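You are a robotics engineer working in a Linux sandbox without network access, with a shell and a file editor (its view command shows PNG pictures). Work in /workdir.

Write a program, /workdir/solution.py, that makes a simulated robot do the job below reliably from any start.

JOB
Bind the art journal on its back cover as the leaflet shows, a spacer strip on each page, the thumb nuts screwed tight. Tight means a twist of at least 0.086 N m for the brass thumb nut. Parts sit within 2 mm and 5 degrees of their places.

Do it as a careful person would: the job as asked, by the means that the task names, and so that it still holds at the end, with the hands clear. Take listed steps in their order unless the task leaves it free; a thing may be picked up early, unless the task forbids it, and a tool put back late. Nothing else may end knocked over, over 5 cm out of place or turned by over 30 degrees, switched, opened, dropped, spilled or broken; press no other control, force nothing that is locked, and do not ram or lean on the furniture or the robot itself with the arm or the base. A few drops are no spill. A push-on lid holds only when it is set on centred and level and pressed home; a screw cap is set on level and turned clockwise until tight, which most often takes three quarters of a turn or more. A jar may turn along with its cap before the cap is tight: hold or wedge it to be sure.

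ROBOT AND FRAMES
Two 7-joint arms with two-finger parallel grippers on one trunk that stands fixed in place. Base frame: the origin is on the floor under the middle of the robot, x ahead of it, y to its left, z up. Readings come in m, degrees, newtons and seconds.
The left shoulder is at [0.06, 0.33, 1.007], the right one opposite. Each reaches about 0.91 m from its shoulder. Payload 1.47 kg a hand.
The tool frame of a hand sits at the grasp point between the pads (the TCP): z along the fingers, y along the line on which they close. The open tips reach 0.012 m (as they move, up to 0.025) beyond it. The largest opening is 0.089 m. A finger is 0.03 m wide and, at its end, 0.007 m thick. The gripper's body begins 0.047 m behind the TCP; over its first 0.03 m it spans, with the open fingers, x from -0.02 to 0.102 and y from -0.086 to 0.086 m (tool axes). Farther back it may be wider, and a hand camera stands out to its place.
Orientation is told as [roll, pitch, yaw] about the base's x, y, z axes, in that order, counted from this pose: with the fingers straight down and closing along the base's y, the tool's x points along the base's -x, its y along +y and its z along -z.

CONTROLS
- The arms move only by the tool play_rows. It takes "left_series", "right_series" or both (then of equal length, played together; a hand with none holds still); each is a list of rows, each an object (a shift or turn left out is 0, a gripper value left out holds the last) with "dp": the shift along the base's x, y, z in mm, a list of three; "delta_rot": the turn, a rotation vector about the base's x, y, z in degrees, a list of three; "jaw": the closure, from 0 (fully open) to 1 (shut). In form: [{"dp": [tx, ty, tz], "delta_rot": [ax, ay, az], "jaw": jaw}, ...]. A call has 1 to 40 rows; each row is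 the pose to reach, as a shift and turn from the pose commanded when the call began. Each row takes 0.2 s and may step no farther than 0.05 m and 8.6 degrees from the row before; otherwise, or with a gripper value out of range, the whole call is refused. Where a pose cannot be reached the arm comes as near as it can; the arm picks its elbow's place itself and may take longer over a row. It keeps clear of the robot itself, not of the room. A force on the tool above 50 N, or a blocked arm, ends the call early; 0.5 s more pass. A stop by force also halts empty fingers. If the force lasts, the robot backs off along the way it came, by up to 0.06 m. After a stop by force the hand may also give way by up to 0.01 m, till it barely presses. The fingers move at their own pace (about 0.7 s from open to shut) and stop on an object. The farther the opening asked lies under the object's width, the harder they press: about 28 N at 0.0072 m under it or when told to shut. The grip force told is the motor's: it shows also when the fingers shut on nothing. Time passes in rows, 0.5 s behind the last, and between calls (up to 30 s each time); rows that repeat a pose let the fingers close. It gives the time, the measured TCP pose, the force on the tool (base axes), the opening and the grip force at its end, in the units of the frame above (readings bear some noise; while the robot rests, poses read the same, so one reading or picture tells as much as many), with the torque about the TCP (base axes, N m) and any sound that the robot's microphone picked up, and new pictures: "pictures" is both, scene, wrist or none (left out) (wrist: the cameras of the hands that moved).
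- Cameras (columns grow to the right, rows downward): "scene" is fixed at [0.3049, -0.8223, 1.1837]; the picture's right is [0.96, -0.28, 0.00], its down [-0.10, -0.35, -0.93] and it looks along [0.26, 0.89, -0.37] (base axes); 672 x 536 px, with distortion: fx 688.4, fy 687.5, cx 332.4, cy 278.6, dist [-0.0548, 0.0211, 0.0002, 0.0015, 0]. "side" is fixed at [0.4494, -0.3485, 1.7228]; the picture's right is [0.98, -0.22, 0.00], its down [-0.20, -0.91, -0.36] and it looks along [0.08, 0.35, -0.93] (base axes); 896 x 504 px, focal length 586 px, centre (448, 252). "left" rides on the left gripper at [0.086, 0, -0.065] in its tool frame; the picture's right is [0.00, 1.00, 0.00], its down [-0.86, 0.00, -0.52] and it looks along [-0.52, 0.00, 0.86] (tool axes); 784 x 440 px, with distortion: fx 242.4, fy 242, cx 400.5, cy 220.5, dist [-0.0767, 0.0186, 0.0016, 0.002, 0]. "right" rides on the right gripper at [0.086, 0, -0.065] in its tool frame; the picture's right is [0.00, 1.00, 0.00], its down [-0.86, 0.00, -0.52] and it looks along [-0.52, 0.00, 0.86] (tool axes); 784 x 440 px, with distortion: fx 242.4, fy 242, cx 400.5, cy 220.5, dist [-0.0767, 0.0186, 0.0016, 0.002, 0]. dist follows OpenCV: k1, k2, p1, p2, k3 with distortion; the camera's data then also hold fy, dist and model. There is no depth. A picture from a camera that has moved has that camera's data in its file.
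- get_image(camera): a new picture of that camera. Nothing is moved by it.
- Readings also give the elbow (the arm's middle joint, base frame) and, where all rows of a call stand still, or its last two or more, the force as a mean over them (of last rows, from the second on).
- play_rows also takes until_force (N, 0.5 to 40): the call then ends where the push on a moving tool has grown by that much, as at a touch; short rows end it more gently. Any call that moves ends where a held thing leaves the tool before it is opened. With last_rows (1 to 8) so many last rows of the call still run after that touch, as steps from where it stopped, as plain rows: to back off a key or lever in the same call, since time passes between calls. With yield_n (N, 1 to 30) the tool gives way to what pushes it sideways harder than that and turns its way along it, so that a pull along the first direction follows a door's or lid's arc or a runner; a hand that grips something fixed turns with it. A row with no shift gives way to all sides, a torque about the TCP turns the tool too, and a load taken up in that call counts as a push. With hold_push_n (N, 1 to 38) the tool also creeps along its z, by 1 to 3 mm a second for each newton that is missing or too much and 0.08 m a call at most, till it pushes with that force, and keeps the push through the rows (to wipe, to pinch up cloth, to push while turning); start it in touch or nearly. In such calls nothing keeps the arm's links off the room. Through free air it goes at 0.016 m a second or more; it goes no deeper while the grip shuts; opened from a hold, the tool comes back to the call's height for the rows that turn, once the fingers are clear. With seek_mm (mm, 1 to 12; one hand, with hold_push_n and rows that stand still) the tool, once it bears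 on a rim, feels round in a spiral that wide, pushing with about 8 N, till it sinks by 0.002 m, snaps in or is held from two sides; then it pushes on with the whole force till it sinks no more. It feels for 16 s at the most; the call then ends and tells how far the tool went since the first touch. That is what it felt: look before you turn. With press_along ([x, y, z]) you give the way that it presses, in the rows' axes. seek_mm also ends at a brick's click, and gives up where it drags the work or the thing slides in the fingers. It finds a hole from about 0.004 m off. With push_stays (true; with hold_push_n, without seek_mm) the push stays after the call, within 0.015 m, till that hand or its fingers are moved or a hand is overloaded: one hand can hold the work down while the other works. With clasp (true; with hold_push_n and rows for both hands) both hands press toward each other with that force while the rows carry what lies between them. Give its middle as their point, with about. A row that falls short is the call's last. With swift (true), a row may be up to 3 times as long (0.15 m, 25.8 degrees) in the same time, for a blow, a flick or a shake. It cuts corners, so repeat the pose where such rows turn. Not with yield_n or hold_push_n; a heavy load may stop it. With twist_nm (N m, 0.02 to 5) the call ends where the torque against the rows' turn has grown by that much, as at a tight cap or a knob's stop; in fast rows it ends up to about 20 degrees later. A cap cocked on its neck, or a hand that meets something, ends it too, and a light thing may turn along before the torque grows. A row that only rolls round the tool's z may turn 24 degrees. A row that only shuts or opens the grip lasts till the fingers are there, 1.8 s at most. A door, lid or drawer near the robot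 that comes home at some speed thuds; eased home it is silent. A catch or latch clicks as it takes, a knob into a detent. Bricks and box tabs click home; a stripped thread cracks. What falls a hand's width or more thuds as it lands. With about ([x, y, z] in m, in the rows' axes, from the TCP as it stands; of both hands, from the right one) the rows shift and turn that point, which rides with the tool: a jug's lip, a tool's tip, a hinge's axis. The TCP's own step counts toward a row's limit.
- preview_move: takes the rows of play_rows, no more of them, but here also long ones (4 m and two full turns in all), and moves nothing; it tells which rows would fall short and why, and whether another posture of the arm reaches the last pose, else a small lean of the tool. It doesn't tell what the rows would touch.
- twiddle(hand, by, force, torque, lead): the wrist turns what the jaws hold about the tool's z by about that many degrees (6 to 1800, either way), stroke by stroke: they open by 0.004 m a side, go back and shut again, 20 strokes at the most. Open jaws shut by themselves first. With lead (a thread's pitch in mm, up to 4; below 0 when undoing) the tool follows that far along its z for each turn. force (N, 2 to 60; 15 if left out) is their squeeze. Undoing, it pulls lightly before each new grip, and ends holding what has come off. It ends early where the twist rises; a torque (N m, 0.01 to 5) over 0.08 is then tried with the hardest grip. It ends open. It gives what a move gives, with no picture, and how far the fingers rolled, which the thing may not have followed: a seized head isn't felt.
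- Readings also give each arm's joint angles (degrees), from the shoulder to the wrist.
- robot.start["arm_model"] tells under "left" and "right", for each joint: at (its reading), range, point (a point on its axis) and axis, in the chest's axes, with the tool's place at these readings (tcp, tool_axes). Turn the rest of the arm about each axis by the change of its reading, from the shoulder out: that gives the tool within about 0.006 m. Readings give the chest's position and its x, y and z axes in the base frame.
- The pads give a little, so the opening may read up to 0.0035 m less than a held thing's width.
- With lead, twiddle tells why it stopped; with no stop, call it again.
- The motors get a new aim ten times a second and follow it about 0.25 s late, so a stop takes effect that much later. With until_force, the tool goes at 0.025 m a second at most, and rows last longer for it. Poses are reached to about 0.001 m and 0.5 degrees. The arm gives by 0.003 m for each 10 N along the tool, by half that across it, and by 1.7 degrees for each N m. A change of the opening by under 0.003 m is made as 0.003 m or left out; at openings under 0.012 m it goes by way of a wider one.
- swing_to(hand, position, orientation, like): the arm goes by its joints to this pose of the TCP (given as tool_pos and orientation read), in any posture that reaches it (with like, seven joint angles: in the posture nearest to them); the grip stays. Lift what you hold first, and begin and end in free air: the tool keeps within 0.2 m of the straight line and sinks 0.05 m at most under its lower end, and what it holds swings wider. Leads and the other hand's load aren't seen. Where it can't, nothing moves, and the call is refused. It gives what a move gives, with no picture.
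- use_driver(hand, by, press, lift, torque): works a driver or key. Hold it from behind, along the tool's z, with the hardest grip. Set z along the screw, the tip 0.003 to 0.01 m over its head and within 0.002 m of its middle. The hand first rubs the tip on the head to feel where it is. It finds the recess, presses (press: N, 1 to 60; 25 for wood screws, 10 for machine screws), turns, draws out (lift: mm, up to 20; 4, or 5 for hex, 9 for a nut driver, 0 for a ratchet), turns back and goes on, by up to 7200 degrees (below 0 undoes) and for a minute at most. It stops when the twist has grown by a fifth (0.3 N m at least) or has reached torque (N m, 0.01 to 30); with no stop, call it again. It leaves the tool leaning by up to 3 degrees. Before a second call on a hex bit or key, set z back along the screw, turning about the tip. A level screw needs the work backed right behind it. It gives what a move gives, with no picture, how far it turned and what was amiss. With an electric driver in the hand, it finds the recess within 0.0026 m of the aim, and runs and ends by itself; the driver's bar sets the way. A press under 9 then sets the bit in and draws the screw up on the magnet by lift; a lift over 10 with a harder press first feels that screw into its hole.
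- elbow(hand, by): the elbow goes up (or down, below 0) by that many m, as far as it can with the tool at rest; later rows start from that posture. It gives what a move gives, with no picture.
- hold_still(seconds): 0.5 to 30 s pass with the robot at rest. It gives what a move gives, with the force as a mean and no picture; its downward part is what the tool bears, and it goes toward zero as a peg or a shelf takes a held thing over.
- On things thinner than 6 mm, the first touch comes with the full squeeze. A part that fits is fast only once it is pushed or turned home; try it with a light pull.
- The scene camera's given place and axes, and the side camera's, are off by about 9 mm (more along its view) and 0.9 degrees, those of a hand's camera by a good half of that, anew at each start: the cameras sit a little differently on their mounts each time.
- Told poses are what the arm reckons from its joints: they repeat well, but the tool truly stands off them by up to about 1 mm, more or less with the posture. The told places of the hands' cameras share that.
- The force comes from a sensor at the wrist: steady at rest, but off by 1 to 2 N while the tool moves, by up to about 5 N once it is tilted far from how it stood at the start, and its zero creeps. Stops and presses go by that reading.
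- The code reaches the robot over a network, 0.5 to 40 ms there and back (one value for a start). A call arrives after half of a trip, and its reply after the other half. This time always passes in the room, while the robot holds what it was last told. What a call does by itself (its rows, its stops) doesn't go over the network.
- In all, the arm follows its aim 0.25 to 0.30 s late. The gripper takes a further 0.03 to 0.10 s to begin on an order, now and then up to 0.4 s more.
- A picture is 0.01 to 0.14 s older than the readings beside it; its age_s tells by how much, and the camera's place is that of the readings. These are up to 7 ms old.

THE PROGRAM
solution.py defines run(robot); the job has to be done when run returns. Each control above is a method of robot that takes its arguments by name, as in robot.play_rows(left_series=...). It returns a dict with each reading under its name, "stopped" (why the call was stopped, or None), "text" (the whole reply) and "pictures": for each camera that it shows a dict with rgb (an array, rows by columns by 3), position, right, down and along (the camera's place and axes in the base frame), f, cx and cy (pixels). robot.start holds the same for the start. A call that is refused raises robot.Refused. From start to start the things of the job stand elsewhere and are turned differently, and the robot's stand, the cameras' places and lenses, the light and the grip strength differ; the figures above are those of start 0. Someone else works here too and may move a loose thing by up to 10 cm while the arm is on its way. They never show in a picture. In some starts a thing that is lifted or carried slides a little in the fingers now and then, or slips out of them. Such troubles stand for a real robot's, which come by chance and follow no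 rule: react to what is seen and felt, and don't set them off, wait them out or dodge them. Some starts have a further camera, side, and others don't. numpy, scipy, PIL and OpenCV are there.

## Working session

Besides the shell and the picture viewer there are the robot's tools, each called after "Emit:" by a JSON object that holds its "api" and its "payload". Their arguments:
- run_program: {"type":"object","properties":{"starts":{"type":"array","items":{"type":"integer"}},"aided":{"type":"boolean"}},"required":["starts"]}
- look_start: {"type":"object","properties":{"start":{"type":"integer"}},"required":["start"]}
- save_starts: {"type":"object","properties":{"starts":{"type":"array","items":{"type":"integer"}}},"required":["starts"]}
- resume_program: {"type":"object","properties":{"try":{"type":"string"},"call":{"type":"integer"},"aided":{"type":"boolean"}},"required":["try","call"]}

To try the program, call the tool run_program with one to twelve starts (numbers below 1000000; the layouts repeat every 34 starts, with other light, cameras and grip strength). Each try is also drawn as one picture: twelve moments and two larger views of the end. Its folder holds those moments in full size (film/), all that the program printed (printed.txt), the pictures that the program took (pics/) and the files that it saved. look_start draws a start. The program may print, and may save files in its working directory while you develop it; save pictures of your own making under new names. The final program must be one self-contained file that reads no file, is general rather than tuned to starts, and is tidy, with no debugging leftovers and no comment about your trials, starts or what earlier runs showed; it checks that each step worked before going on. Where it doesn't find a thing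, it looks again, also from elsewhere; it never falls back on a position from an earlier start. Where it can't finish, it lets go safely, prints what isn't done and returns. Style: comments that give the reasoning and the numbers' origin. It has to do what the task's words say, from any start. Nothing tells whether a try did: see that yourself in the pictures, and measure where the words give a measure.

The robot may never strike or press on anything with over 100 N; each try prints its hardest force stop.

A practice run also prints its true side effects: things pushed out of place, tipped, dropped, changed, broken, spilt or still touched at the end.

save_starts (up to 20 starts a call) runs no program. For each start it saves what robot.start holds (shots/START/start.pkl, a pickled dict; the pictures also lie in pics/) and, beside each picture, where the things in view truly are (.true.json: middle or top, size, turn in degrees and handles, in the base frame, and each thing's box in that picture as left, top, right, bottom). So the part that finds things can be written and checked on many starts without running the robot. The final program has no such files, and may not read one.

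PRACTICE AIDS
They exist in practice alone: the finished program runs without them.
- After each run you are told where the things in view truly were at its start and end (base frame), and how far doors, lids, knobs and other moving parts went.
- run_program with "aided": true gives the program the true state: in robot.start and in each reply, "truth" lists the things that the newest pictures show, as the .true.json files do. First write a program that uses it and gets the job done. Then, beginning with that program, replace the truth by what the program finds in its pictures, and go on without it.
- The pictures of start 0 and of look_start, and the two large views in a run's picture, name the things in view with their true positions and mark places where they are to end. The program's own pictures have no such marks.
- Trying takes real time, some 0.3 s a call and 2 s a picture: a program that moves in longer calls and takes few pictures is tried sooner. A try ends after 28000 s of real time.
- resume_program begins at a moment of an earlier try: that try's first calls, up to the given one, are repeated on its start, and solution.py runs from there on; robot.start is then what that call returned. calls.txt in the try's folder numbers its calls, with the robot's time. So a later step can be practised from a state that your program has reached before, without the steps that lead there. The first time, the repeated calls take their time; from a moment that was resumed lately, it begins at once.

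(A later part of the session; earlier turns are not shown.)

Emit:
{"api": "run_program", "payload": {"starts": [697385,288003,829820,402850,889305,772619,940920,827702,729823]}}

```text
start 697385: the program ran to its end; ended at 1306 s after 696 calls; force stops 0; side effects: none; picture: runs/027_start697385/film.png
truly, at the start (base frame, m): blue page middle [0.642, 0.261, 0.76], turned -90.0 degrees; spacer strip middle [0.628, 0.101, 0.758], turned -90.0 degrees; yellow page middle [0.726, -0.211, 0.76], turned -90.0 degrees; spacer strip middle [0.628, -0.051, 0.758], turned -90.0 degrees; green page middle [0.81, 0.261, 0.76], turned -90.0 degrees; spacer strip middle [0.672, 0.101, 0.758], turned -90.0 degrees; pink page middle [0.726, 0.261, 0.76], turned -90.0 degrees; spacer strip middle [0.672, -0.051, 0.758], turned -90.0 degrees; front cover middle [0.81, -0.211, 0.758], turned -90.0 degrees; cream washer middle [0.642, -0.18, 0.758], turned -90.0 degrees; cream washer middle [0.642, -0.24, 0.758], turned -90.0 degrees; brass thumb nut middle [0.627, -0.147, 0.755], turned -18.0 degrees; brass thumb nut middle [0.704, 0.146, 0.755], turned -48.0 degrees; binding board middle [0.726, 0.025, 0.75], turned -90.0 degrees; back cover middle [0.748, 0.025, 0.776], turned -90.0 degrees; letter y block middle [0.691, -0.353, 0.762], turned -90.0 degrees
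truly, at the end (base frame, m): blue page middle [0.749, 0.025, 0.763], turned -90.0 degrees; spacer strip middle [0.767, 0.025, 0.775], turned -90.0 degrees; yellow page middle [0.748, 0.025, 0.768], turned -90.0 degrees; spacer strip middle [0.767, 0.025, 0.78], turned -91.0 degrees; green page middle [0.749, 0.025, 0.773], turned -90.0 degrees; spacer strip middle [0.768, 0.025, 0.764], turned -90.0 degrees; pink page middle [0.748, 0.025, 0.779], turned -90.0 degrees; spacer strip middle [0.768, 0.025, 0.769], turned -90.0 degrees; front cover middle [0.748, 0.025, 0.783], turned -91.0 degrees; cream washer middle [0.767, -0.017, 0.786], turned -138.0 degrees; cream washer middle [0.767, 0.066, 0.786], turned -150.0 degrees; brass thumb nut middle [0.767, 0.067, 0.793], turned 31.0 degrees; brass thumb nut middle [0.767, -0.017, 0.794], turned -34.0 degrees; letter u block middle [0.691, -0.449, 0.762], turned -90.0 degrees; letter k block middle [0.691, -0.401, 0.762], turned -90.0 degrees; letter y block middle [0.691, -0.353, 0.762], turned -90.0 degrees
Setback: the green page had to be pushed clear
Setback: the spacer strip did not go over the posts
Setback: the front cover had to be pushed clear
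The journal is bound.

start 288003: the program ran to its end; ended at 1145 s after 620 calls; force stops 0; side effects: none; picture: runs/027_start288003/film.png
truly, at the start (base frame, m): blue page middle [0.642, 0.111, 0.76], turned -90.0 degrees; spacer strip middle [0.628, -0.049, 0.758], turned -90.0 degrees; yellow page middle [0.726, -0.361, 0.76], turned -90.0 degrees; spacer strip middle [0.628, -0.201, 0.758], turned -90.0 degrees; green page middle [0.81, 0.111, 0.76], turned -90.0 degrees; spacer strip middle [0.672, -0.049, 0.758], turned -90.0 degrees; pink page middle [0.726, 0.111, 0.76], turned -90.0 degrees; spacer strip middle [0.672, -0.201, 0.758], turned -90.0 degrees; front cover middle [0.81, -0.361, 0.758], turned -90.0 degrees; cream washer middle [0.642, -0.33, 0.758], turned -90.0 degrees; cream washer middle [0.642, -0.39, 0.758], turned -90.0 degrees; brass thumb nut middle [0.744, -0.249, 0.755], turned 169.0 degrees; brass thumb nut middle [0.706, 0.017, 0.755], turned -150.0 degrees; binding board middle [0.726, -0.125, 0.75], turned -90.0 degrees
truly, at the end (base frame, m): blue page middle [0.747, -0.125, 0.763], turned -90.0 degrees; spacer strip middle [0.766, -0.125, 0.78], turned -90.0 degrees; yellow page middle [0.747, -0.125, 0.768], turned -90.0 degrees; spacer strip middle [0.766, -0.125, 0.775], turned -90.0 degrees; green page middle [0.747, -0.125, 0.773], turned -90.0 degrees; spacer strip middle [0.766, -0.125, 0.769], turned -90.0 degrees; pink page middle [0.747, -0.125, 0.779], turned -90.0 degrees; spacer strip middle [0.766, -0.125, 0.764], turned -90.0 degrees; front cover middle [0.747, -0.125, 0.783], turned -90.0 degrees; cream washer middle [0.767, -0.167, 0.786], turned -150.0 degrees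; cream washer middle [0.766, -0.083, 0.786], turned -150.0 degrees; brass thumb nut middle [0.766, -0.167, 0.793], turned 103.0 degrees; brass thumb nut middle [0.766, -0.083, 0.793], turned 165.0 degrees; letter y block middle [0.691, -0.503, 0.762], turned -90.0 degrees; letter k block middle [0.691, -0.551, 0.762], turned -90.0 degrees; letter u block middle [0.691, -0.599, 0.762], turned -90.0 degrees
Setback: the green page had to be pushed clear
Setback: the front cover cannot be brought to the book yet
The journal is bound.

start 829820: the program ran to its end; ended at 1256 s after 705 calls; force stops 0; side effects: none; picture: runs/027_start829820/film.png
truly, at the start (base frame, m): blue page middle [0.592, 0.261, 0.76], turned -90.0 degrees; spacer strip middle [0.578, 0.101, 0.758], turned -90.0 degrees; yellow page middle [0.676, -0.211, 0.76], turned -90.0 degrees; spacer strip middle [0.578, -0.051, 0.758], turned -90.0 degrees; green page middle [0.76, 0.261, 0.76], turned -90.0 degrees; spacer strip middle [0.622, 0.101, 0.758], turned -90.0 degrees; pink page middle [0.676, 0.261, 0.76], turned -90.0 degrees; spacer strip middle [0.622, -0.051, 0.758], turned -90.0 degrees; front cover middle [0.76, -0.211, 0.758], turned -90.0 degrees; cream washer middle [0.592, -0.18, 0.758], turned -90.0 degrees; cream washer middle [0.592, -0.24, 0.758], turned -90.0 degrees; brass thumb nut middle [0.734, -0.069, 0.755], turned 151.0 degrees; brass thumb nut middle [0.585, -0.31, 0.746], turned 88.0 degrees; letter y block middle [0.641, -0.353, 0.762], turned -90.0 degrees; letter k block middle [0.641, -0.401, 0.762], turned -90.0 degrees; letter e block middle [0.696, -0.353, 0.762], turned -90.0 degrees
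truly, at the end (base frame, m): blue page middle [0.698, 0.025, 0.763], turned -90.0 degrees; spacer strip middle [0.717, 0.024, 0.775], turned -90.0 degrees; yellow page middle [0.698, 0.025, 0.768], turned -90.0 degrees; spacer strip middle [0.717, 0.024, 0.78], turned -90.0 degrees; green page middle [0.698, 0.024, 0.773], turned -90.0 degrees; spacer strip middle [0.717, 0.024, 0.764], turned -90.0 degrees; pink page middle [0.698, 0.025, 0.779], turned -90.0 degrees; spacer strip middle [0.717, 0.025, 0.769], turned -90.0 degrees; front cover middle [0.698, 0.025, 0.783], turned -90.0 degrees; cream washer middle [0.717, -0.018, 0.786], turned -153.0 degrees; cream washer middle [0.717, 0.067, 0.786], turned -151.0 degrees; brass thumb nut middle [0.717, -0.017, 0.794], turned 122.0 degrees; brass thumb nut middle [0.717, 0.067, 0.794], turned 60.0 degrees; letter u block middle [0.641, -0.449, 0.762], turned -90.0 degrees; letter k block middle [0.641, -0.401, 0.762], turned -90.0 degrees; letter y block middle [0.641, -0.353, 0.762], turned -90.0 degrees
Setback: the blue page slipped from the fingers
Setback: the pink page slipped from the fingers
Setback: the thumb nut is not where it was
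Setback: the right arm was stopped: stopped in row 10 (right hand): the held thing left the tool; the commanded pose is now the measured one
Setback: the thumb nut cannot be brought to the book yet
Setback: the thumb nut cannot be brought to the book yet
Setback: the right arm was stopped: stopped in row 7 (right hand): the held thing left the tool; the commanded pose is now the measured one
The journal is bound.

start 402850: the program ran to its end; ended at 1103 s after 601 calls; force stops 0; side effects: none; picture: runs/027_start402850/film.png
truly, at the start (base frame, m): blue page middle [0.592, 0.161, 0.76], turned -90.0 degrees; spacer strip middle [0.578, 0.001, 0.758], turned -90.0 degrees; yellow page middle [0.676, -0.311, 0.76], turned -90.0 degrees; spacer strip middle [0.578, -0.151, 0.758], turned -90.0 degrees; green page middle [0.76, 0.161, 0.76], turned -90.0 degrees; spacer strip middle [0.622, 0.001, 0.758], turned -90.0 degrees; pink page middle [0.676, 0.161, 0.76], turned -90.0 degrees; spacer strip middle [0.622, -0.151, 0.758], turned -90.0 degrees; front cover middle [0.76, -0.311, 0.758], turned -90.0 degrees; cream washer middle [0.592, -0.28, 0.758], turned -90.0 degrees; cream washer middle [0.592, -0.34, 0.758], turned -90.0 degrees; brass thumb nut middle [0.67, 0.013, 0.755], turned 178.0 degrees; brass thumb nut middle [0.575, -0.408, 0.746], turned 165.0 degrees; binding board middle [0.676, -0.075, 0.75], turned -90.0 degrees; back cover middle [0.698, -0.075, 0.776], turned -90.0 degrees
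truly, at the end (base frame, m): blue page middle [0.698, -0.075, 0.763], turned -89.0 degrees; spacer strip middle [0.717, -0.076, 0.775], turned -90.0 degrees; yellow page middle [0.698, -0.075, 0.768], turned -89.0 degrees; spacer strip middle [0.718, -0.075, 0.78], turned -90.0 degrees; green page middle [0.698, -0.075, 0.773], turned -90.0 degrees; spacer strip middle [0.717, -0.075, 0.769], turned -90.0 degrees; pink page middle [0.699, -0.076, 0.779], turned -90.0 degrees; spacer strip middle [0.717, -0.076, 0.764], turned -89.0 degrees; front cover middle [0.699, -0.075, 0.783], turned -90.0 degrees; cream washer middle [0.718, -0.117, 0.786], turned -90.0 degrees; cream washer middle [0.717, -0.033, 0.786], turned -135.0 degrees; brass thumb nut middle [0.717, -0.117, 0.794], turned -166.0 degrees; brass thumb nut middle [0.717, -0.033, 0.793], turned 132.0 degrees; letter k block middle [0.641, -0.501, 0.762], turned -90.0 degrees; letter y block middle [0.641, -0.453, 0.762], turned -90.0 degrees; letter u block middle [0.641, -0.549, 0.762], turned -90.0 degrees
Setback: the thumb nut is not where it was
Setback: the thumb nut cannot be brought to the book yet
Setback: the thumb nut cannot be brought to the book yet
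The journal is bound.

start 889305: the program ran to its end; ended at 908 s after 493 calls; force stops 0; side effects: none; picture: runs/027_start889305/film.png
truly, at the start (base frame, m): blue page middle [0.542, 0.261, 0.76], turned -90.0 degrees; spacer strip middle [0.528, 0.101, 0.758], turned -90.0 degrees; yellow page middle [0.626, -0.211, 0.76], turned -90.0 degrees; spacer strip middle [0.528, -0.051, 0.758], turned -90.0 degrees; green page middle [0.71, 0.261, 0.76], turned -90.0 degrees; spacer strip middle [0.572, 0.101, 0.758], turned -90.0 degrees; pink page middle [0.626, 0.261, 0.76], turned -90.0 degrees; spacer strip middle [0.572, -0.051, 0.758], turned -90.0 degrees; front cover middle [0.71, -0.211, 0.758], turned -90.0 degrees; cream washer middle [0.542, -0.18, 0.758], turned -90.0 degrees; cream washer middle [0.542, -0.24, 0.758], turned -90.0 degrees; brass thumb nut middle [0.702, 0.076, 0.755], turned -164.0 degrees; brass thumb nut middle [0.708, -0.028, 0.755], turned 31.0 degrees; letter y block middle [0.591, -0.353, 0.762], turned -90.0 degrees; letter k block middle [0.591, -0.401, 0.762], turned -90.0 degrees; letter e block middle [0.646, -0.353, 0.762], turned -90.0 degrees
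truly, at the end (base frame, m): blue page middle [0.648, 0.025, 0.763], turned -90.0 degrees; spacer strip middle [0.667, 0.025, 0.775], turned -90.0 degrees; yellow page middle [0.648, 0.025, 0.768], turned -90.0 degrees; spacer strip middle [0.668, 0.024, 0.78], turned -90.0 degrees; green page middle [0.648, 0.024, 0.773], turned -90.0 degrees; spacer strip middle [0.667, 0.025, 0.764], turned -90.0 degrees; pink page middle [0.649, 0.024, 0.779], turned -90.0 degrees; spacer strip middle [0.667, 0.025, 0.769], turned -90.0 degrees; front cover middle [0.649, 0.024, 0.783], turned -90.0 degrees; cream washer middle [0.668, -0.018, 0.786], turned -94.0 degrees; cream washer middle [0.667, 0.066, 0.786], turned -175.0 degrees; brass thumb nut middle [0.667, 0.067, 0.793], turned -127.0 degrees; brass thumb nut middle [0.667, -0.017, 0.794], turned -41.0 degrees; letter u block middle [0.591, -0.449, 0.762], turned -90.0 degrees; letter k block middle [0.591, -0.401, 0.762], turned -90.0 degrees; letter s block middle [0.646, -0.449, 0.762], turned -90.0 degrees
The journal is bound.

start 772619: the program ran to its end; ended at 938 s after 517 calls; force stops 0; side effects: none; picture: runs/027_start772619/film.png
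truly, at the start (base frame, m): blue page middle [0.542, 0.261, 0.76], turned -90.0 degrees; spacer strip middle [0.528, 0.101, 0.758], turned -90.0 degrees; yellow page middle [0.626, -0.211, 0.76], turned -90.0 degrees; spacer strip middle [0.528, -0.051, 0.758], turned -90.0 degrees; green page middle [0.71, 0.261, 0.76], turned -90.0 degrees; spacer strip middle [0.572, 0.101, 0.758], turned -90.0 degrees; pink page middle [0.626, 0.261, 0.76], turned -90.0 degrees; spacer strip middle [0.572, -0.051, 0.758], turned -90.0 degrees; front cover middle [0.71, -0.211, 0.758], turned -90.0 degrees; cream washer middle [0.542, -0.18, 0.758], turned -90.0 degrees; cream washer middle [0.542, -0.24, 0.758], turned -90.0 degrees; brass thumb nut middle [0.707, 0.055, 0.755], turned 156.0 degrees; brass thumb nut middle [0.698, -0.089, 0.755], turned -176.0 degrees; binding board middle [0.626, 0.025, 0.75], turned -90.0 degrees; back cover middle [0.648, 0.025, 0.776], turned -90.0 degrees
truly, at the end (base frame, m): blue page middle [0.647, 0.025, 0.763], turned -90.0 degrees; spacer strip middle [0.666, 0.025, 0.775], turned -90.0 degrees; yellow page middle [0.647, 0.025, 0.768], turned -90.0 degrees; spacer strip middle [0.666, 0.025, 0.78], turned -90.0 degrees; green page middle [0.647, 0.025, 0.773], turned -90.0 degrees; spacer strip middle [0.666, 0.025, 0.764], turned -90.0 degrees; pink page middle [0.647, 0.025, 0.779], turned -90.0 degrees; spacer strip middle [0.666, 0.025, 0.769], turned -90.0 degrees; front cover middle [0.647, 0.025, 0.783], turned -90.0 degrees; cream washer middle [0.666, -0.017, 0.786], turned -91.0 degrees; cream washer middle [0.666, 0.067, 0.786], turned -133.0 degrees; brass thumb nut middle [0.667, -0.017, 0.794], turned -131.0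 degrees; brass thumb nut middle [0.667, 0.067, 0.794], turned 151.0 degrees; letter u block middle [0.591, -0.449, 0.762], turned -90.0 degrees; letter k block middle [0.591, -0.401, 0.762], turned -90.0 degrees; letter s block middle [0.646, -0.449, 0.762], turned -90.0 degrees
The journal is bound.

start 940920: the program ran to its end; ended at 1028 s after 562 calls; force stops 0; side effects: none; picture: runs/027_start940920/film.png
truly, at the start (base frame, m): blue page middle [0.542, 0.261, 0.76], turned -90.0 degrees; spacer strip middle [0.528, 0.101, 0.758], turned -90.0 degrees; yellow page middle [0.626, -0.211, 0.76], turned -90.0 degrees; spacer strip middle [0.528, -0.051, 0.758], turned -90.0 degrees; green page middle [0.71, 0.261, 0.76], turned -90.0 degrees; spacer strip middle [0.572, 0.101, 0.758], turned -90.0 degrees; pink page middle [0.626, 0.261, 0.76], turned -90.0 degrees; spacer strip middle [0.572, -0.051, 0.758], turned -90.0 degrees; front cover middle [0.71, -0.211, 0.758], turned -90.0 degrees; cream washer middle [0.542, -0.18, 0.758], turned -90.0 degrees; cream washer middle [0.542, -0.24, 0.758], turned -90.0 degrees; brass thumb nut middle [0.702, -0.005, 0.755], turned -65.0 degrees; brass thumb nut middle [0.698, 0.12, 0.755], turned -113.0 degrees; binding board middle [0.626, 0.025, 0.75], turned -90.0 degrees; back cover middle [0.648, 0.025, 0.776], turned -90.0 degrees
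truly, at the end (base frame, m): blue page middle [0.648, 0.024, 0.763], turned -90.0 degrees; spacer strip middle [0.667, 0.024, 0.775], turned -91.0 degrees; yellow page middle [0.648, 0.024, 0.768], turned -91.0 degrees; spacer strip middle [0.667, 0.024, 0.78], turned -91.0 degrees; green page middle [0.648, 0.025, 0.773], turned -91.0 degrees; spacer strip middle [0.667, 0.024, 0.764], turned -90.0 degrees; pink page middle [0.648, 0.024, 0.779], turned -91.0 degrees; spacer strip middle [0.667, 0.024, 0.769], turned -91.0 degrees; front cover middle [0.648, 0.024, 0.783], turned -91.0 degrees; cream washer middle [0.667, -0.018, 0.786], turned -91.0 degrees; cream washer middle [0.667, 0.066, 0.786], turned -120.0 degrees; brass thumb nut middle [0.666, -0.018, 0.794], turned 18.0 degrees; brass thumb nut middle [0.667, 0.066, 0.793], turned -119.0 degrees; letter u block middle [0.591, -0.449, 0.762], turned -90.0 degrees; letter k block middle [0.591, -0.401, 0.762], turned -90.0 degrees; letter s block middle [0.646, -0.449, 0.762], turned -90.0 degrees
Setback: the yellow page did not go over the posts
Setback: the thumb nut is not where it was
The journal is bound.

start 827702: the program ran to its end; ended at 987 s after 556 calls; force stops 0; side effects: none; picture: runs/027_start827702/film.png
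truly, at the start (base frame, m): blue page middle [0.542, 0.161, 0.76], turned -90.0 degrees; spacer strip middle [0.528, 0.001, 0.758], turned -90.0 degrees; yellow page middle [0.626, -0.311, 0.76], turned -90.0 degrees; spacer strip middle [0.528, -0.151, 0.758], turned -90.0 degrees; green page middle [0.71, 0.161, 0.76], turned -90.0 degrees; spacer strip middle [0.572, 0.001, 0.758], turned -90.0 degrees; pink page middle [0.626, 0.161, 0.76], turned -90.0 degrees; spacer strip middle [0.572, -0.151, 0.758], turned -90.0 degrees; front cover middle [0.71, -0.311, 0.758], turned -90.0 degrees; cream washer middle [0.542, -0.28, 0.758], turned -90.0 degrees; cream washer middle [0.542, -0.34, 0.758], turned -90.0 degrees; brass thumb nut middle [0.706, -0.143, 0.755], turned -129.0 degrees; brass thumb nut middle [0.698, -0.19, 0.755], turned 69.0 degrees; binding board middle [0.626, -0.075, 0.75], turned -90.0 degrees; back cover middle [0.648, -0.075, 0.776], turned -90.0 degrees; letter y block middle [0.591, -0.453, 0.762], turned -90.0 degrees
truly, at the end (base frame, m): blue page middle [0.649, -0.075, 0.763], turned -90.0 degrees; spacer strip middle [0.667, -0.075, 0.775], turned -90.0 degrees; yellow page middle [0.649, -0.075, 0.768], turned -90.0 degrees; spacer strip middle [0.668, -0.075, 0.78], turned -90.0 degrees; green page middle [0.649, -0.075, 0.773], turned -90.0 degrees; spacer strip middle [0.668, -0.075, 0.764], turned -90.0 degrees; pink page middle [0.648, -0.075, 0.779], turned -90.0 degrees; spacer strip middle [0.668, -0.074, 0.769], turned -90.0 degrees; front cover middle [0.648, -0.075, 0.783], turned -90.0 degrees; cream washer middle [0.668, -0.117, 0.786], turned -91.0 degrees; cream washer middle [0.666, -0.033, 0.786],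 turned -97.0 degrees; brass thumb nut middle [0.667, -0.117, 0.794], turned -172.0 degrees; brass thumb nut middle [0.667, -0.033, 0.794], turned 37.0 degrees; letter k block middle [0.591, -0.501, 0.762], turned -90.0 degrees; letter y block middle [0.591, -0.453, 0.762], turned -90.0 degrees; letter u block middle [0.591, -0.549, 0.762], turned -90.0 degrees
Setback: the spacer strip did not go over the posts
The journal is bound.

start 729823: the program ran to its end; ended at 954 s after 529 calls; force stops 0; side effects: none; picture: runs/027_start729823/film.png
truly, at the start (base frame, m): blue page middle [0.542, 0.211, 0.76], turned -90.0 degrees; spacer strip middle [0.528, 0.051, 0.758], turned -90.0 degrees; yellow page middle [0.626, -0.261, 0.76], turned -90.0 degrees; spacer strip middle [0.528, -0.101, 0.758], turned -90.0 degrees; green page middle [0.71, 0.211, 0.76], turned -90.0 degrees; spacer strip middle [0.572, 0.051, 0.758], turned -90.0 degrees; pink page middle [0.626, 0.211, 0.76], turned -90.0 degrees; spacer strip middle [0.572, -0.101, 0.758], turned -90.0 degrees; front cover middle [0.71, -0.261, 0.758], turned -90.0 degrees; cream washer middle [0.542, -0.23, 0.758], turned -90.0 degrees; cream washer middle [0.542, -0.29, 0.758], turned -90.0 degrees; brass thumb nut middle [0.605, 0.063, 0.755], turned 60.0 degrees; brass thumb nut middle [0.676, -0.129, 0.755], turned 122.0 degrees; binding board middle [0.626, -0.025, 0.75], turned -90.0 degrees; back cover middle [0.648, -0.025, 0.776], turned -90.0 degrees; letter y block middle [0.591, -0.403, 0.762], turned -90.0 degrees
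truly, at the end (base frame, m): blue page middle [0.648, -0.025, 0.763], turned -90.0 degrees; spacer strip middle [0.667, -0.026, 0.775], turned -90.0 degrees; yellow page middle [0.648, -0.025, 0.768], turned -90.0 degrees; spacer strip middle [0.667, -0.025, 0.78], turned -90.0 degrees; green page middle [0.648, -0.025, 0.773], turned -90.0 degrees; spacer strip middle [0.667, -0.025, 0.764], turned -90.0 degrees; pink page middle [0.648, -0.026, 0.779], turned -90.0 degrees; spacer strip middle [0.667, -0.025, 0.769], turned -90.0 degrees; front cover middle [0.648, -0.026, 0.783], turned -90.0 degrees; cream washer middle [0.668, -0.067, 0.786], turned -90.0 degrees; cream washer middle [0.667, 0.017, 0.786], turned -89.0 degrees; brass thumb nut middle [0.667, -0.067, 0.794], turned 61.0 degrees; brass thumb nut middle [0.667, 0.017, 0.794], turned 137.0 degrees; letter u block middle [0.591, -0.499, 0.762], turned -90.0 degrees; letter k block middle [0.591, -0.451, 0.762], turned -90.0 degrees; letter y block middle [0.591, -0.403, 0.762], turned -90.0 degrees
Setback: the spacer strip did not go over the posts
The journal is bound.
```

```bash
cd /workdir; for r in 020 022 023 024 025 026; do echo "$r: $(cat runs/${r}_start*/log.txt | grep -c 'did not go over') of $(cat runs/${r}_start*/log.txt | grep -c 'held vs grip')"; done; grep -l 'did not go over' runs/02[2-6]*/log.txt; ls runs/027_start729823 runs/027_start729823/pics | head -100 | tr '\n' ' '
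```

```text
020: 1 of 138
022: 1 of 100
023: 2 of 96
024: 0 of 99
025: 0 of 68
026: 1 of 57
runs/022_start144/log.txt
runs/023_start215/log.txt
runs/023_start220/log.txt
runs/026_start9/log.txt
runs/027_start729823: calls.txt film film.png pics printed.txt solution.py  runs/027_start729823/pics: 000_left.json 000_left.png 000_right.json 000_right.png 000_scene.json 000_scene.png 000_side.json 000_side.png 006_right.json 006_right.png 010_right.json 010_right.png 013_right.json 013_right.png 017_right.json 017_right.png 020_right.json 020_right.png 024_right.json 024_right.png 029_left.json 029_left.png 033_left.json 033_left.png 036_left.json 036_left.png 040_left.json 040_left.png 043_left.json 043_left.png 047_left.json 047_left.png 051_left.json 051_left.png 055_left.json 055_left.png 060_left.json 060_left.png 063_left.json 063_left.png 071_left.json 071_left.png 079_left.json 079_left.png 083_left.json 083_left.png 088_left.json 088_left.png 091_left.json 091_left.png 098_left.json 098_left.png 107_left.json 107_left.png 110_left.json 110_left.png 116_right.json 116_right.png 120_right.json 120_right.png 124_right.json 124_right.png 128_right.json 128_right.png 135_right.json 135_right.png 143_right.json 143_right.png 146_right.json 146_right.png 151_right.json 151_right.png 154_right.json 154_right.png 161_right.json 161_right.png 172_right.json 172_right.png 175_right.json 175_right.png 181_left.json 181_left.png 184_left.json 184_left.png 189_left.json 189_left.png 192_left.json 192_left.png 199_left.json 199_left.png 210_left.json 
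```

View /workdir/runs/027_start829820/film.png

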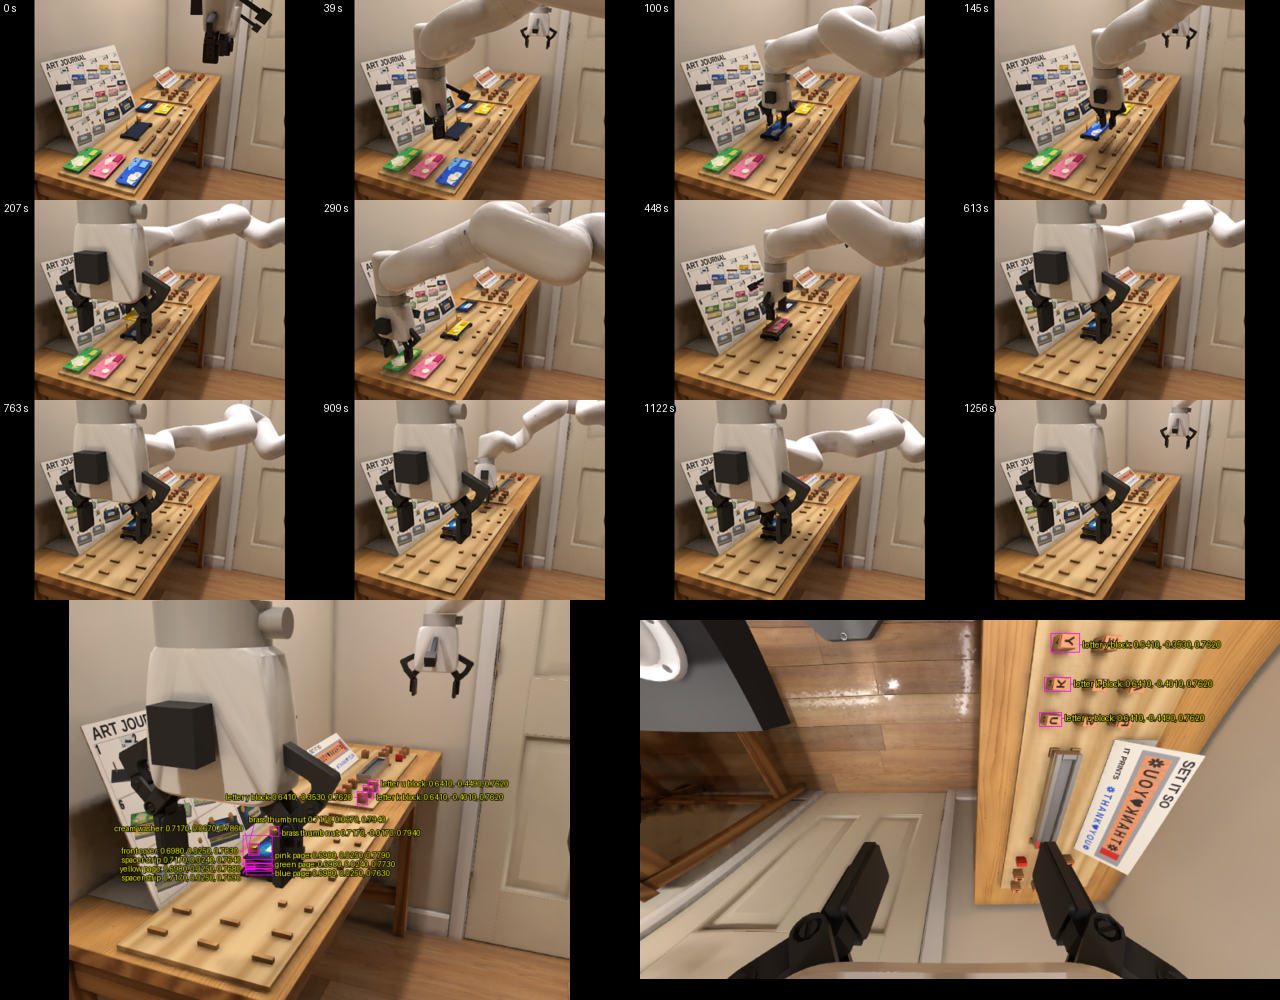

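```bash
cd /workdir && for f in runs/022_start144 runs/023_start220 runs/026_start9; do echo "## $f"; grep -B34 'did not go over' $f/log.txt | grep -v -E '^  #[0-9]+ t[0-9]+ . n1 ' | cut -c1-170 | tail -26; done
```

```text
## runs/022_start144
    fit green page 2 (759.6 261.8 756.8) yaw -90.1 tip (-0.3 -0.1) sup (0.81 0.97 1.00 1.00) b-0.04 
    fit green page 2 (759.6 261.8 756.8) yaw -90.1 tip (-0.3 -0.1) sup (0.81 0.97 1.00 1.00) b-0.04 
  #173 t263 l n13 until=3 (759.4 271.7 774.6) F(0.0 -0.5 0.6) Tz0.02 w62.0  
    left 0.1
  #174 t264 l n2  (759.4 271.6 774.8) F(-0.4 -0.4 0.5) Tz0.02 w54.8  
  #175 t266 l n5  (759.8 272.1 837.8) F(-0.6 -0.3 -0.2) Tz0.01 w54.8  
  #176 t270 l n18  (697.9 35.2 838.0) F(-0.5 -0.6 -0.3) Tz0.02 w54.8  
  #178 pic 41 left
    fit green page 1 (697.5 25.2 820.0) yaw -89.1 tip (-0.3 -0.8) sup (1.00 1.00 1.00 1.00) b-0.02 
    held vs grip (0.2 -0.5 -1.5) yaw 0.1 tip (-0.3 -0.7) seat (697.8 25.9 770.6) yaw -89.3 tip (0.0 0.0)
  #179 t273 l n3  (697.9 36.3 815.8) F(-0.3 -0.5 0.2) Tz0.02 w54.8  
  #180 t275 l n19 until=3 (698.3 35.8 812.0) F(-1.0 0.1 1.4) Tz-0.01 w54.8 STOP the force on the tool ch 
    left 23.2
  #182 t277 l n19 until=3 (698.5 38.8 813.2) F(-0.6 -0.2 1.3) Tz0.01 w54.8 STOP the force on the tool ch 
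    left 24.4
  #184 t280 l n19 until=3 (697.7 33.6 813.4) F(-0.6 -0.4 0.7) Tz0.03 w54.8 STOP the force on the tool ch 
    left 24.6
  #186 t282 l n19 until=3 (699.0 37.1 812.8) F(-0.3 -0.9 0.7) Tz0.01 w54.8 STOP the force on the tool ch 
    left 24.0
  #188 t284 l n19 until=3 (697.0 35.9 810.1) F(-0.1 0.0 0.1) Tz0.01 w54.8 STOP the force on the tool ch 
    left 21.3
  #190 t286 l n19 until=3 (699.4 35.0 813.1) F(-0.5 -0.5 0.7) Tz0.02 w54.8 STOP the force on the tool ch 
    left 24.3
  #192 t289 l n19 until=3 (696.4 36.9 811.7) F(-0.3 -0.2 -0.1) Tz0.01 w54.8 STOP the force on the tool ch 
    left 22.9
!! SETBACK the green page did not go over the posts
## runs/023_start220
    fit spacer strip 2 (621.3 -50.2 757.6) yaw -89.9 tip (0.4 -0.0) sup (0.92 0.98 0.89 0.82) b0.03 
    fit spacer strip 2 (621.3 -50.2 757.6) yaw -89.9 tip (0.4 -0.0) sup (0.92 0.98 0.89 0.82) b0.03 
  #143 t228 l n14 until=3 (620.9 -49.8 778.4) F(-0.7 0.0 -0.2) Tz0.00 w21.6  
    left -0.5
  #144 t229 l n2  (621.0 -49.8 778.5) F(-0.5 -0.2 -0.1) Tz0.00 w15.2  
  #145 t230 l n4  (621.7 -49.7 837.6) F(-0.4 0.0 -1.2) Tz-0.01 w15.2  
  #146 t232 l n7  (716.9 26.3 838.7) F(-0.7 -0.3 0.0) Tz0.00 w15.2  
  #148 pic 36 left
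    fit spacer strip 1 (716.5 25.6 817.1) yaw -89.8 tip (-0.2 0.1) sup (0.97 0.92 0.81 0.92) b0.05 
    held vs grip (-0.2 -0.3 -0.0) yaw 0.4 tip (-0.2 -0.1) seat (716.6 25.5 769.0) yaw -90.2 tip (0.0 0.0)
  #149 t236 l n2  (716.5 25.7 820.9) F(-0.4 0.4 -0.1) Tz-0.01 w14.7  
  #150 t237 l n21 until=3 (717.1 25.3 816.7) F(-0.5 0.2 -0.4) Tz0.00 w14.7 STOP the force on the tool ch 
    left 26.4
  #152 t240 l n21 until=3 (716.8 28.4 817.1) F(-0.7 0.3 0.5) Tz0.01 w14.7 STOP the force on the tool ch 
    left 26.8
  #154 t242 l n21 until=3 (716.5 24.0 817.0) F(-0.2 0.2 0.3) Tz0.00 w14.7 STOP the force on the tool ch 
    left 26.7
  #156 t245 l n20 until=3 (718.1 27.0 816.4) F(-0.8 0.2 -0.1) Tz0.01 w14.7 STOP the force on the tool ch 
    left 26.1
  #158 t247 l n21 until=3 (715.9 24.6 817.2) F(-0.4 -0.2 0.4) Tz-0.02 w14.7 STOP the force on the tool ch 
    left 26.9
  #160 t250 l n20 until=3 (718.1 24.6 816.8) F(-0.7 0.6 0.4) Tz0.00 w14.7 STOP the force on the tool ch 
    left 26.5
  #162 t252 l n21 until=3 (715.7 27.5 816.8) F(-0.3 0.3 0.7) Tz0.00 w14.7 STOP the force on the tool ch 
    left 26.5
!! SETBACK the spacer strip did not go over the posts
## runs/026_start9
    fit spacer strip 2 (577.6 -151.8 759.4) yaw -89.6 tip (-0.4 -0.1) sup (1.00 0.86 1.00 0.99) b0.04  TRUE (577 -152) z (757 760) yaw -90.0 tilt 0
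    fit spacer strip 2 (577.6 -151.8 759.4) yaw -89.6 tip (-0.4 -0.1) sup (1.00 0.86 1.00 0.99) b0.04  TRUE (577 -152) z (757 760) yaw -90.0 tilt 0
  #445 t742 r n13 until=3 (577.4 -151.9 780.0) F(-0.2 0.2 -0.4) Tz0.00 w21.7  
    left 0.1
  #446 t743 r n2  (577.7 -151.4 780.2) F(-0.1 0.1 -0.7) Tz0.00 w14.9  
  #447 t745 r n4  (577.4 -152.4 839.8) F(-0.3 0.0 -0.6) Tz-0.01 w14.9  
  #448 t747 r n8  (716.3 -74.7 839.9) F(0.1 -0.1 -0.8) Tz-0.01 w14.9  
  #450 pic 101 right
    fit spacer strip 1 (716.5 -75.4 819.2) yaw 90.7 tip (0.1 -0.4) sup (0.97 0.94 1.00 0.94) b0.03  TRUE (716 -74) z (816 820) yaw -90.0 tilt 1
    held vs grip (-1.0 -0.3 -0.1) yaw 0.1 tip (0.1 -0.0) seat (715.8 -75.2 780.9) yaw -89.5 tip (0.0 0.0)
  #451 t750 r n2  (715.1 -74.2 821.0) F(-0.2 0.3 -0.5) Tz0.00 w14.9  
  #452 t752 r n14 until=3 (715.7 -74.1 817.3) F(0.2 0.2 -0.8) Tz-0.03 w14.9 STOP the force on the tool ch 
    left 15.8
  #454 t754 r n14 until=3 (715.9 -71.9 818.6) F(-0.6 0.1 0.1) Tz0.01 w14.9 STOP the force on the tool ch 
    left 17.1
  #456 t756 r n13 until=3 (715.0 -76.7 818.5) F(-0.4 0.0 0.2) Tz0.00 w14.9 STOP the force on the tool ch 
    left 17.0
  #458 t758 r n14 until=3 (716.9 -72.8 818.5) F(-0.3 0.2 -0.2) Tz0.00 w14.9 STOP the force on the tool ch 
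    left 17.0
  #460 t760 r n14 until=3 (714.3 -75.5 818.2) F(-0.1 0.3 -0.5) Tz0.00 w14.9 STOP the force on the tool ch 
    left 16.7
  #462 t763 r n14 until=3 (717.7 -75.3 817.4) F(-0.2 0.3 -0.7) Tz-0.01 w14.9 STOP the force on the tool ch 
    left 15.9
  #464 t765 r n14 until=3 (713.3 -72.8 818.7) F(-0.7 0.2 0.4) Tz-0.01 w14.9 STOP the force on the tool ch 
    left 17.2
!! SETBACK the spacer strip did not go over the posts
```

```bash
cd /workdir && cmp solution.py /tmp/final_v10.py && echo unchanged
```

```text
unchanged
```

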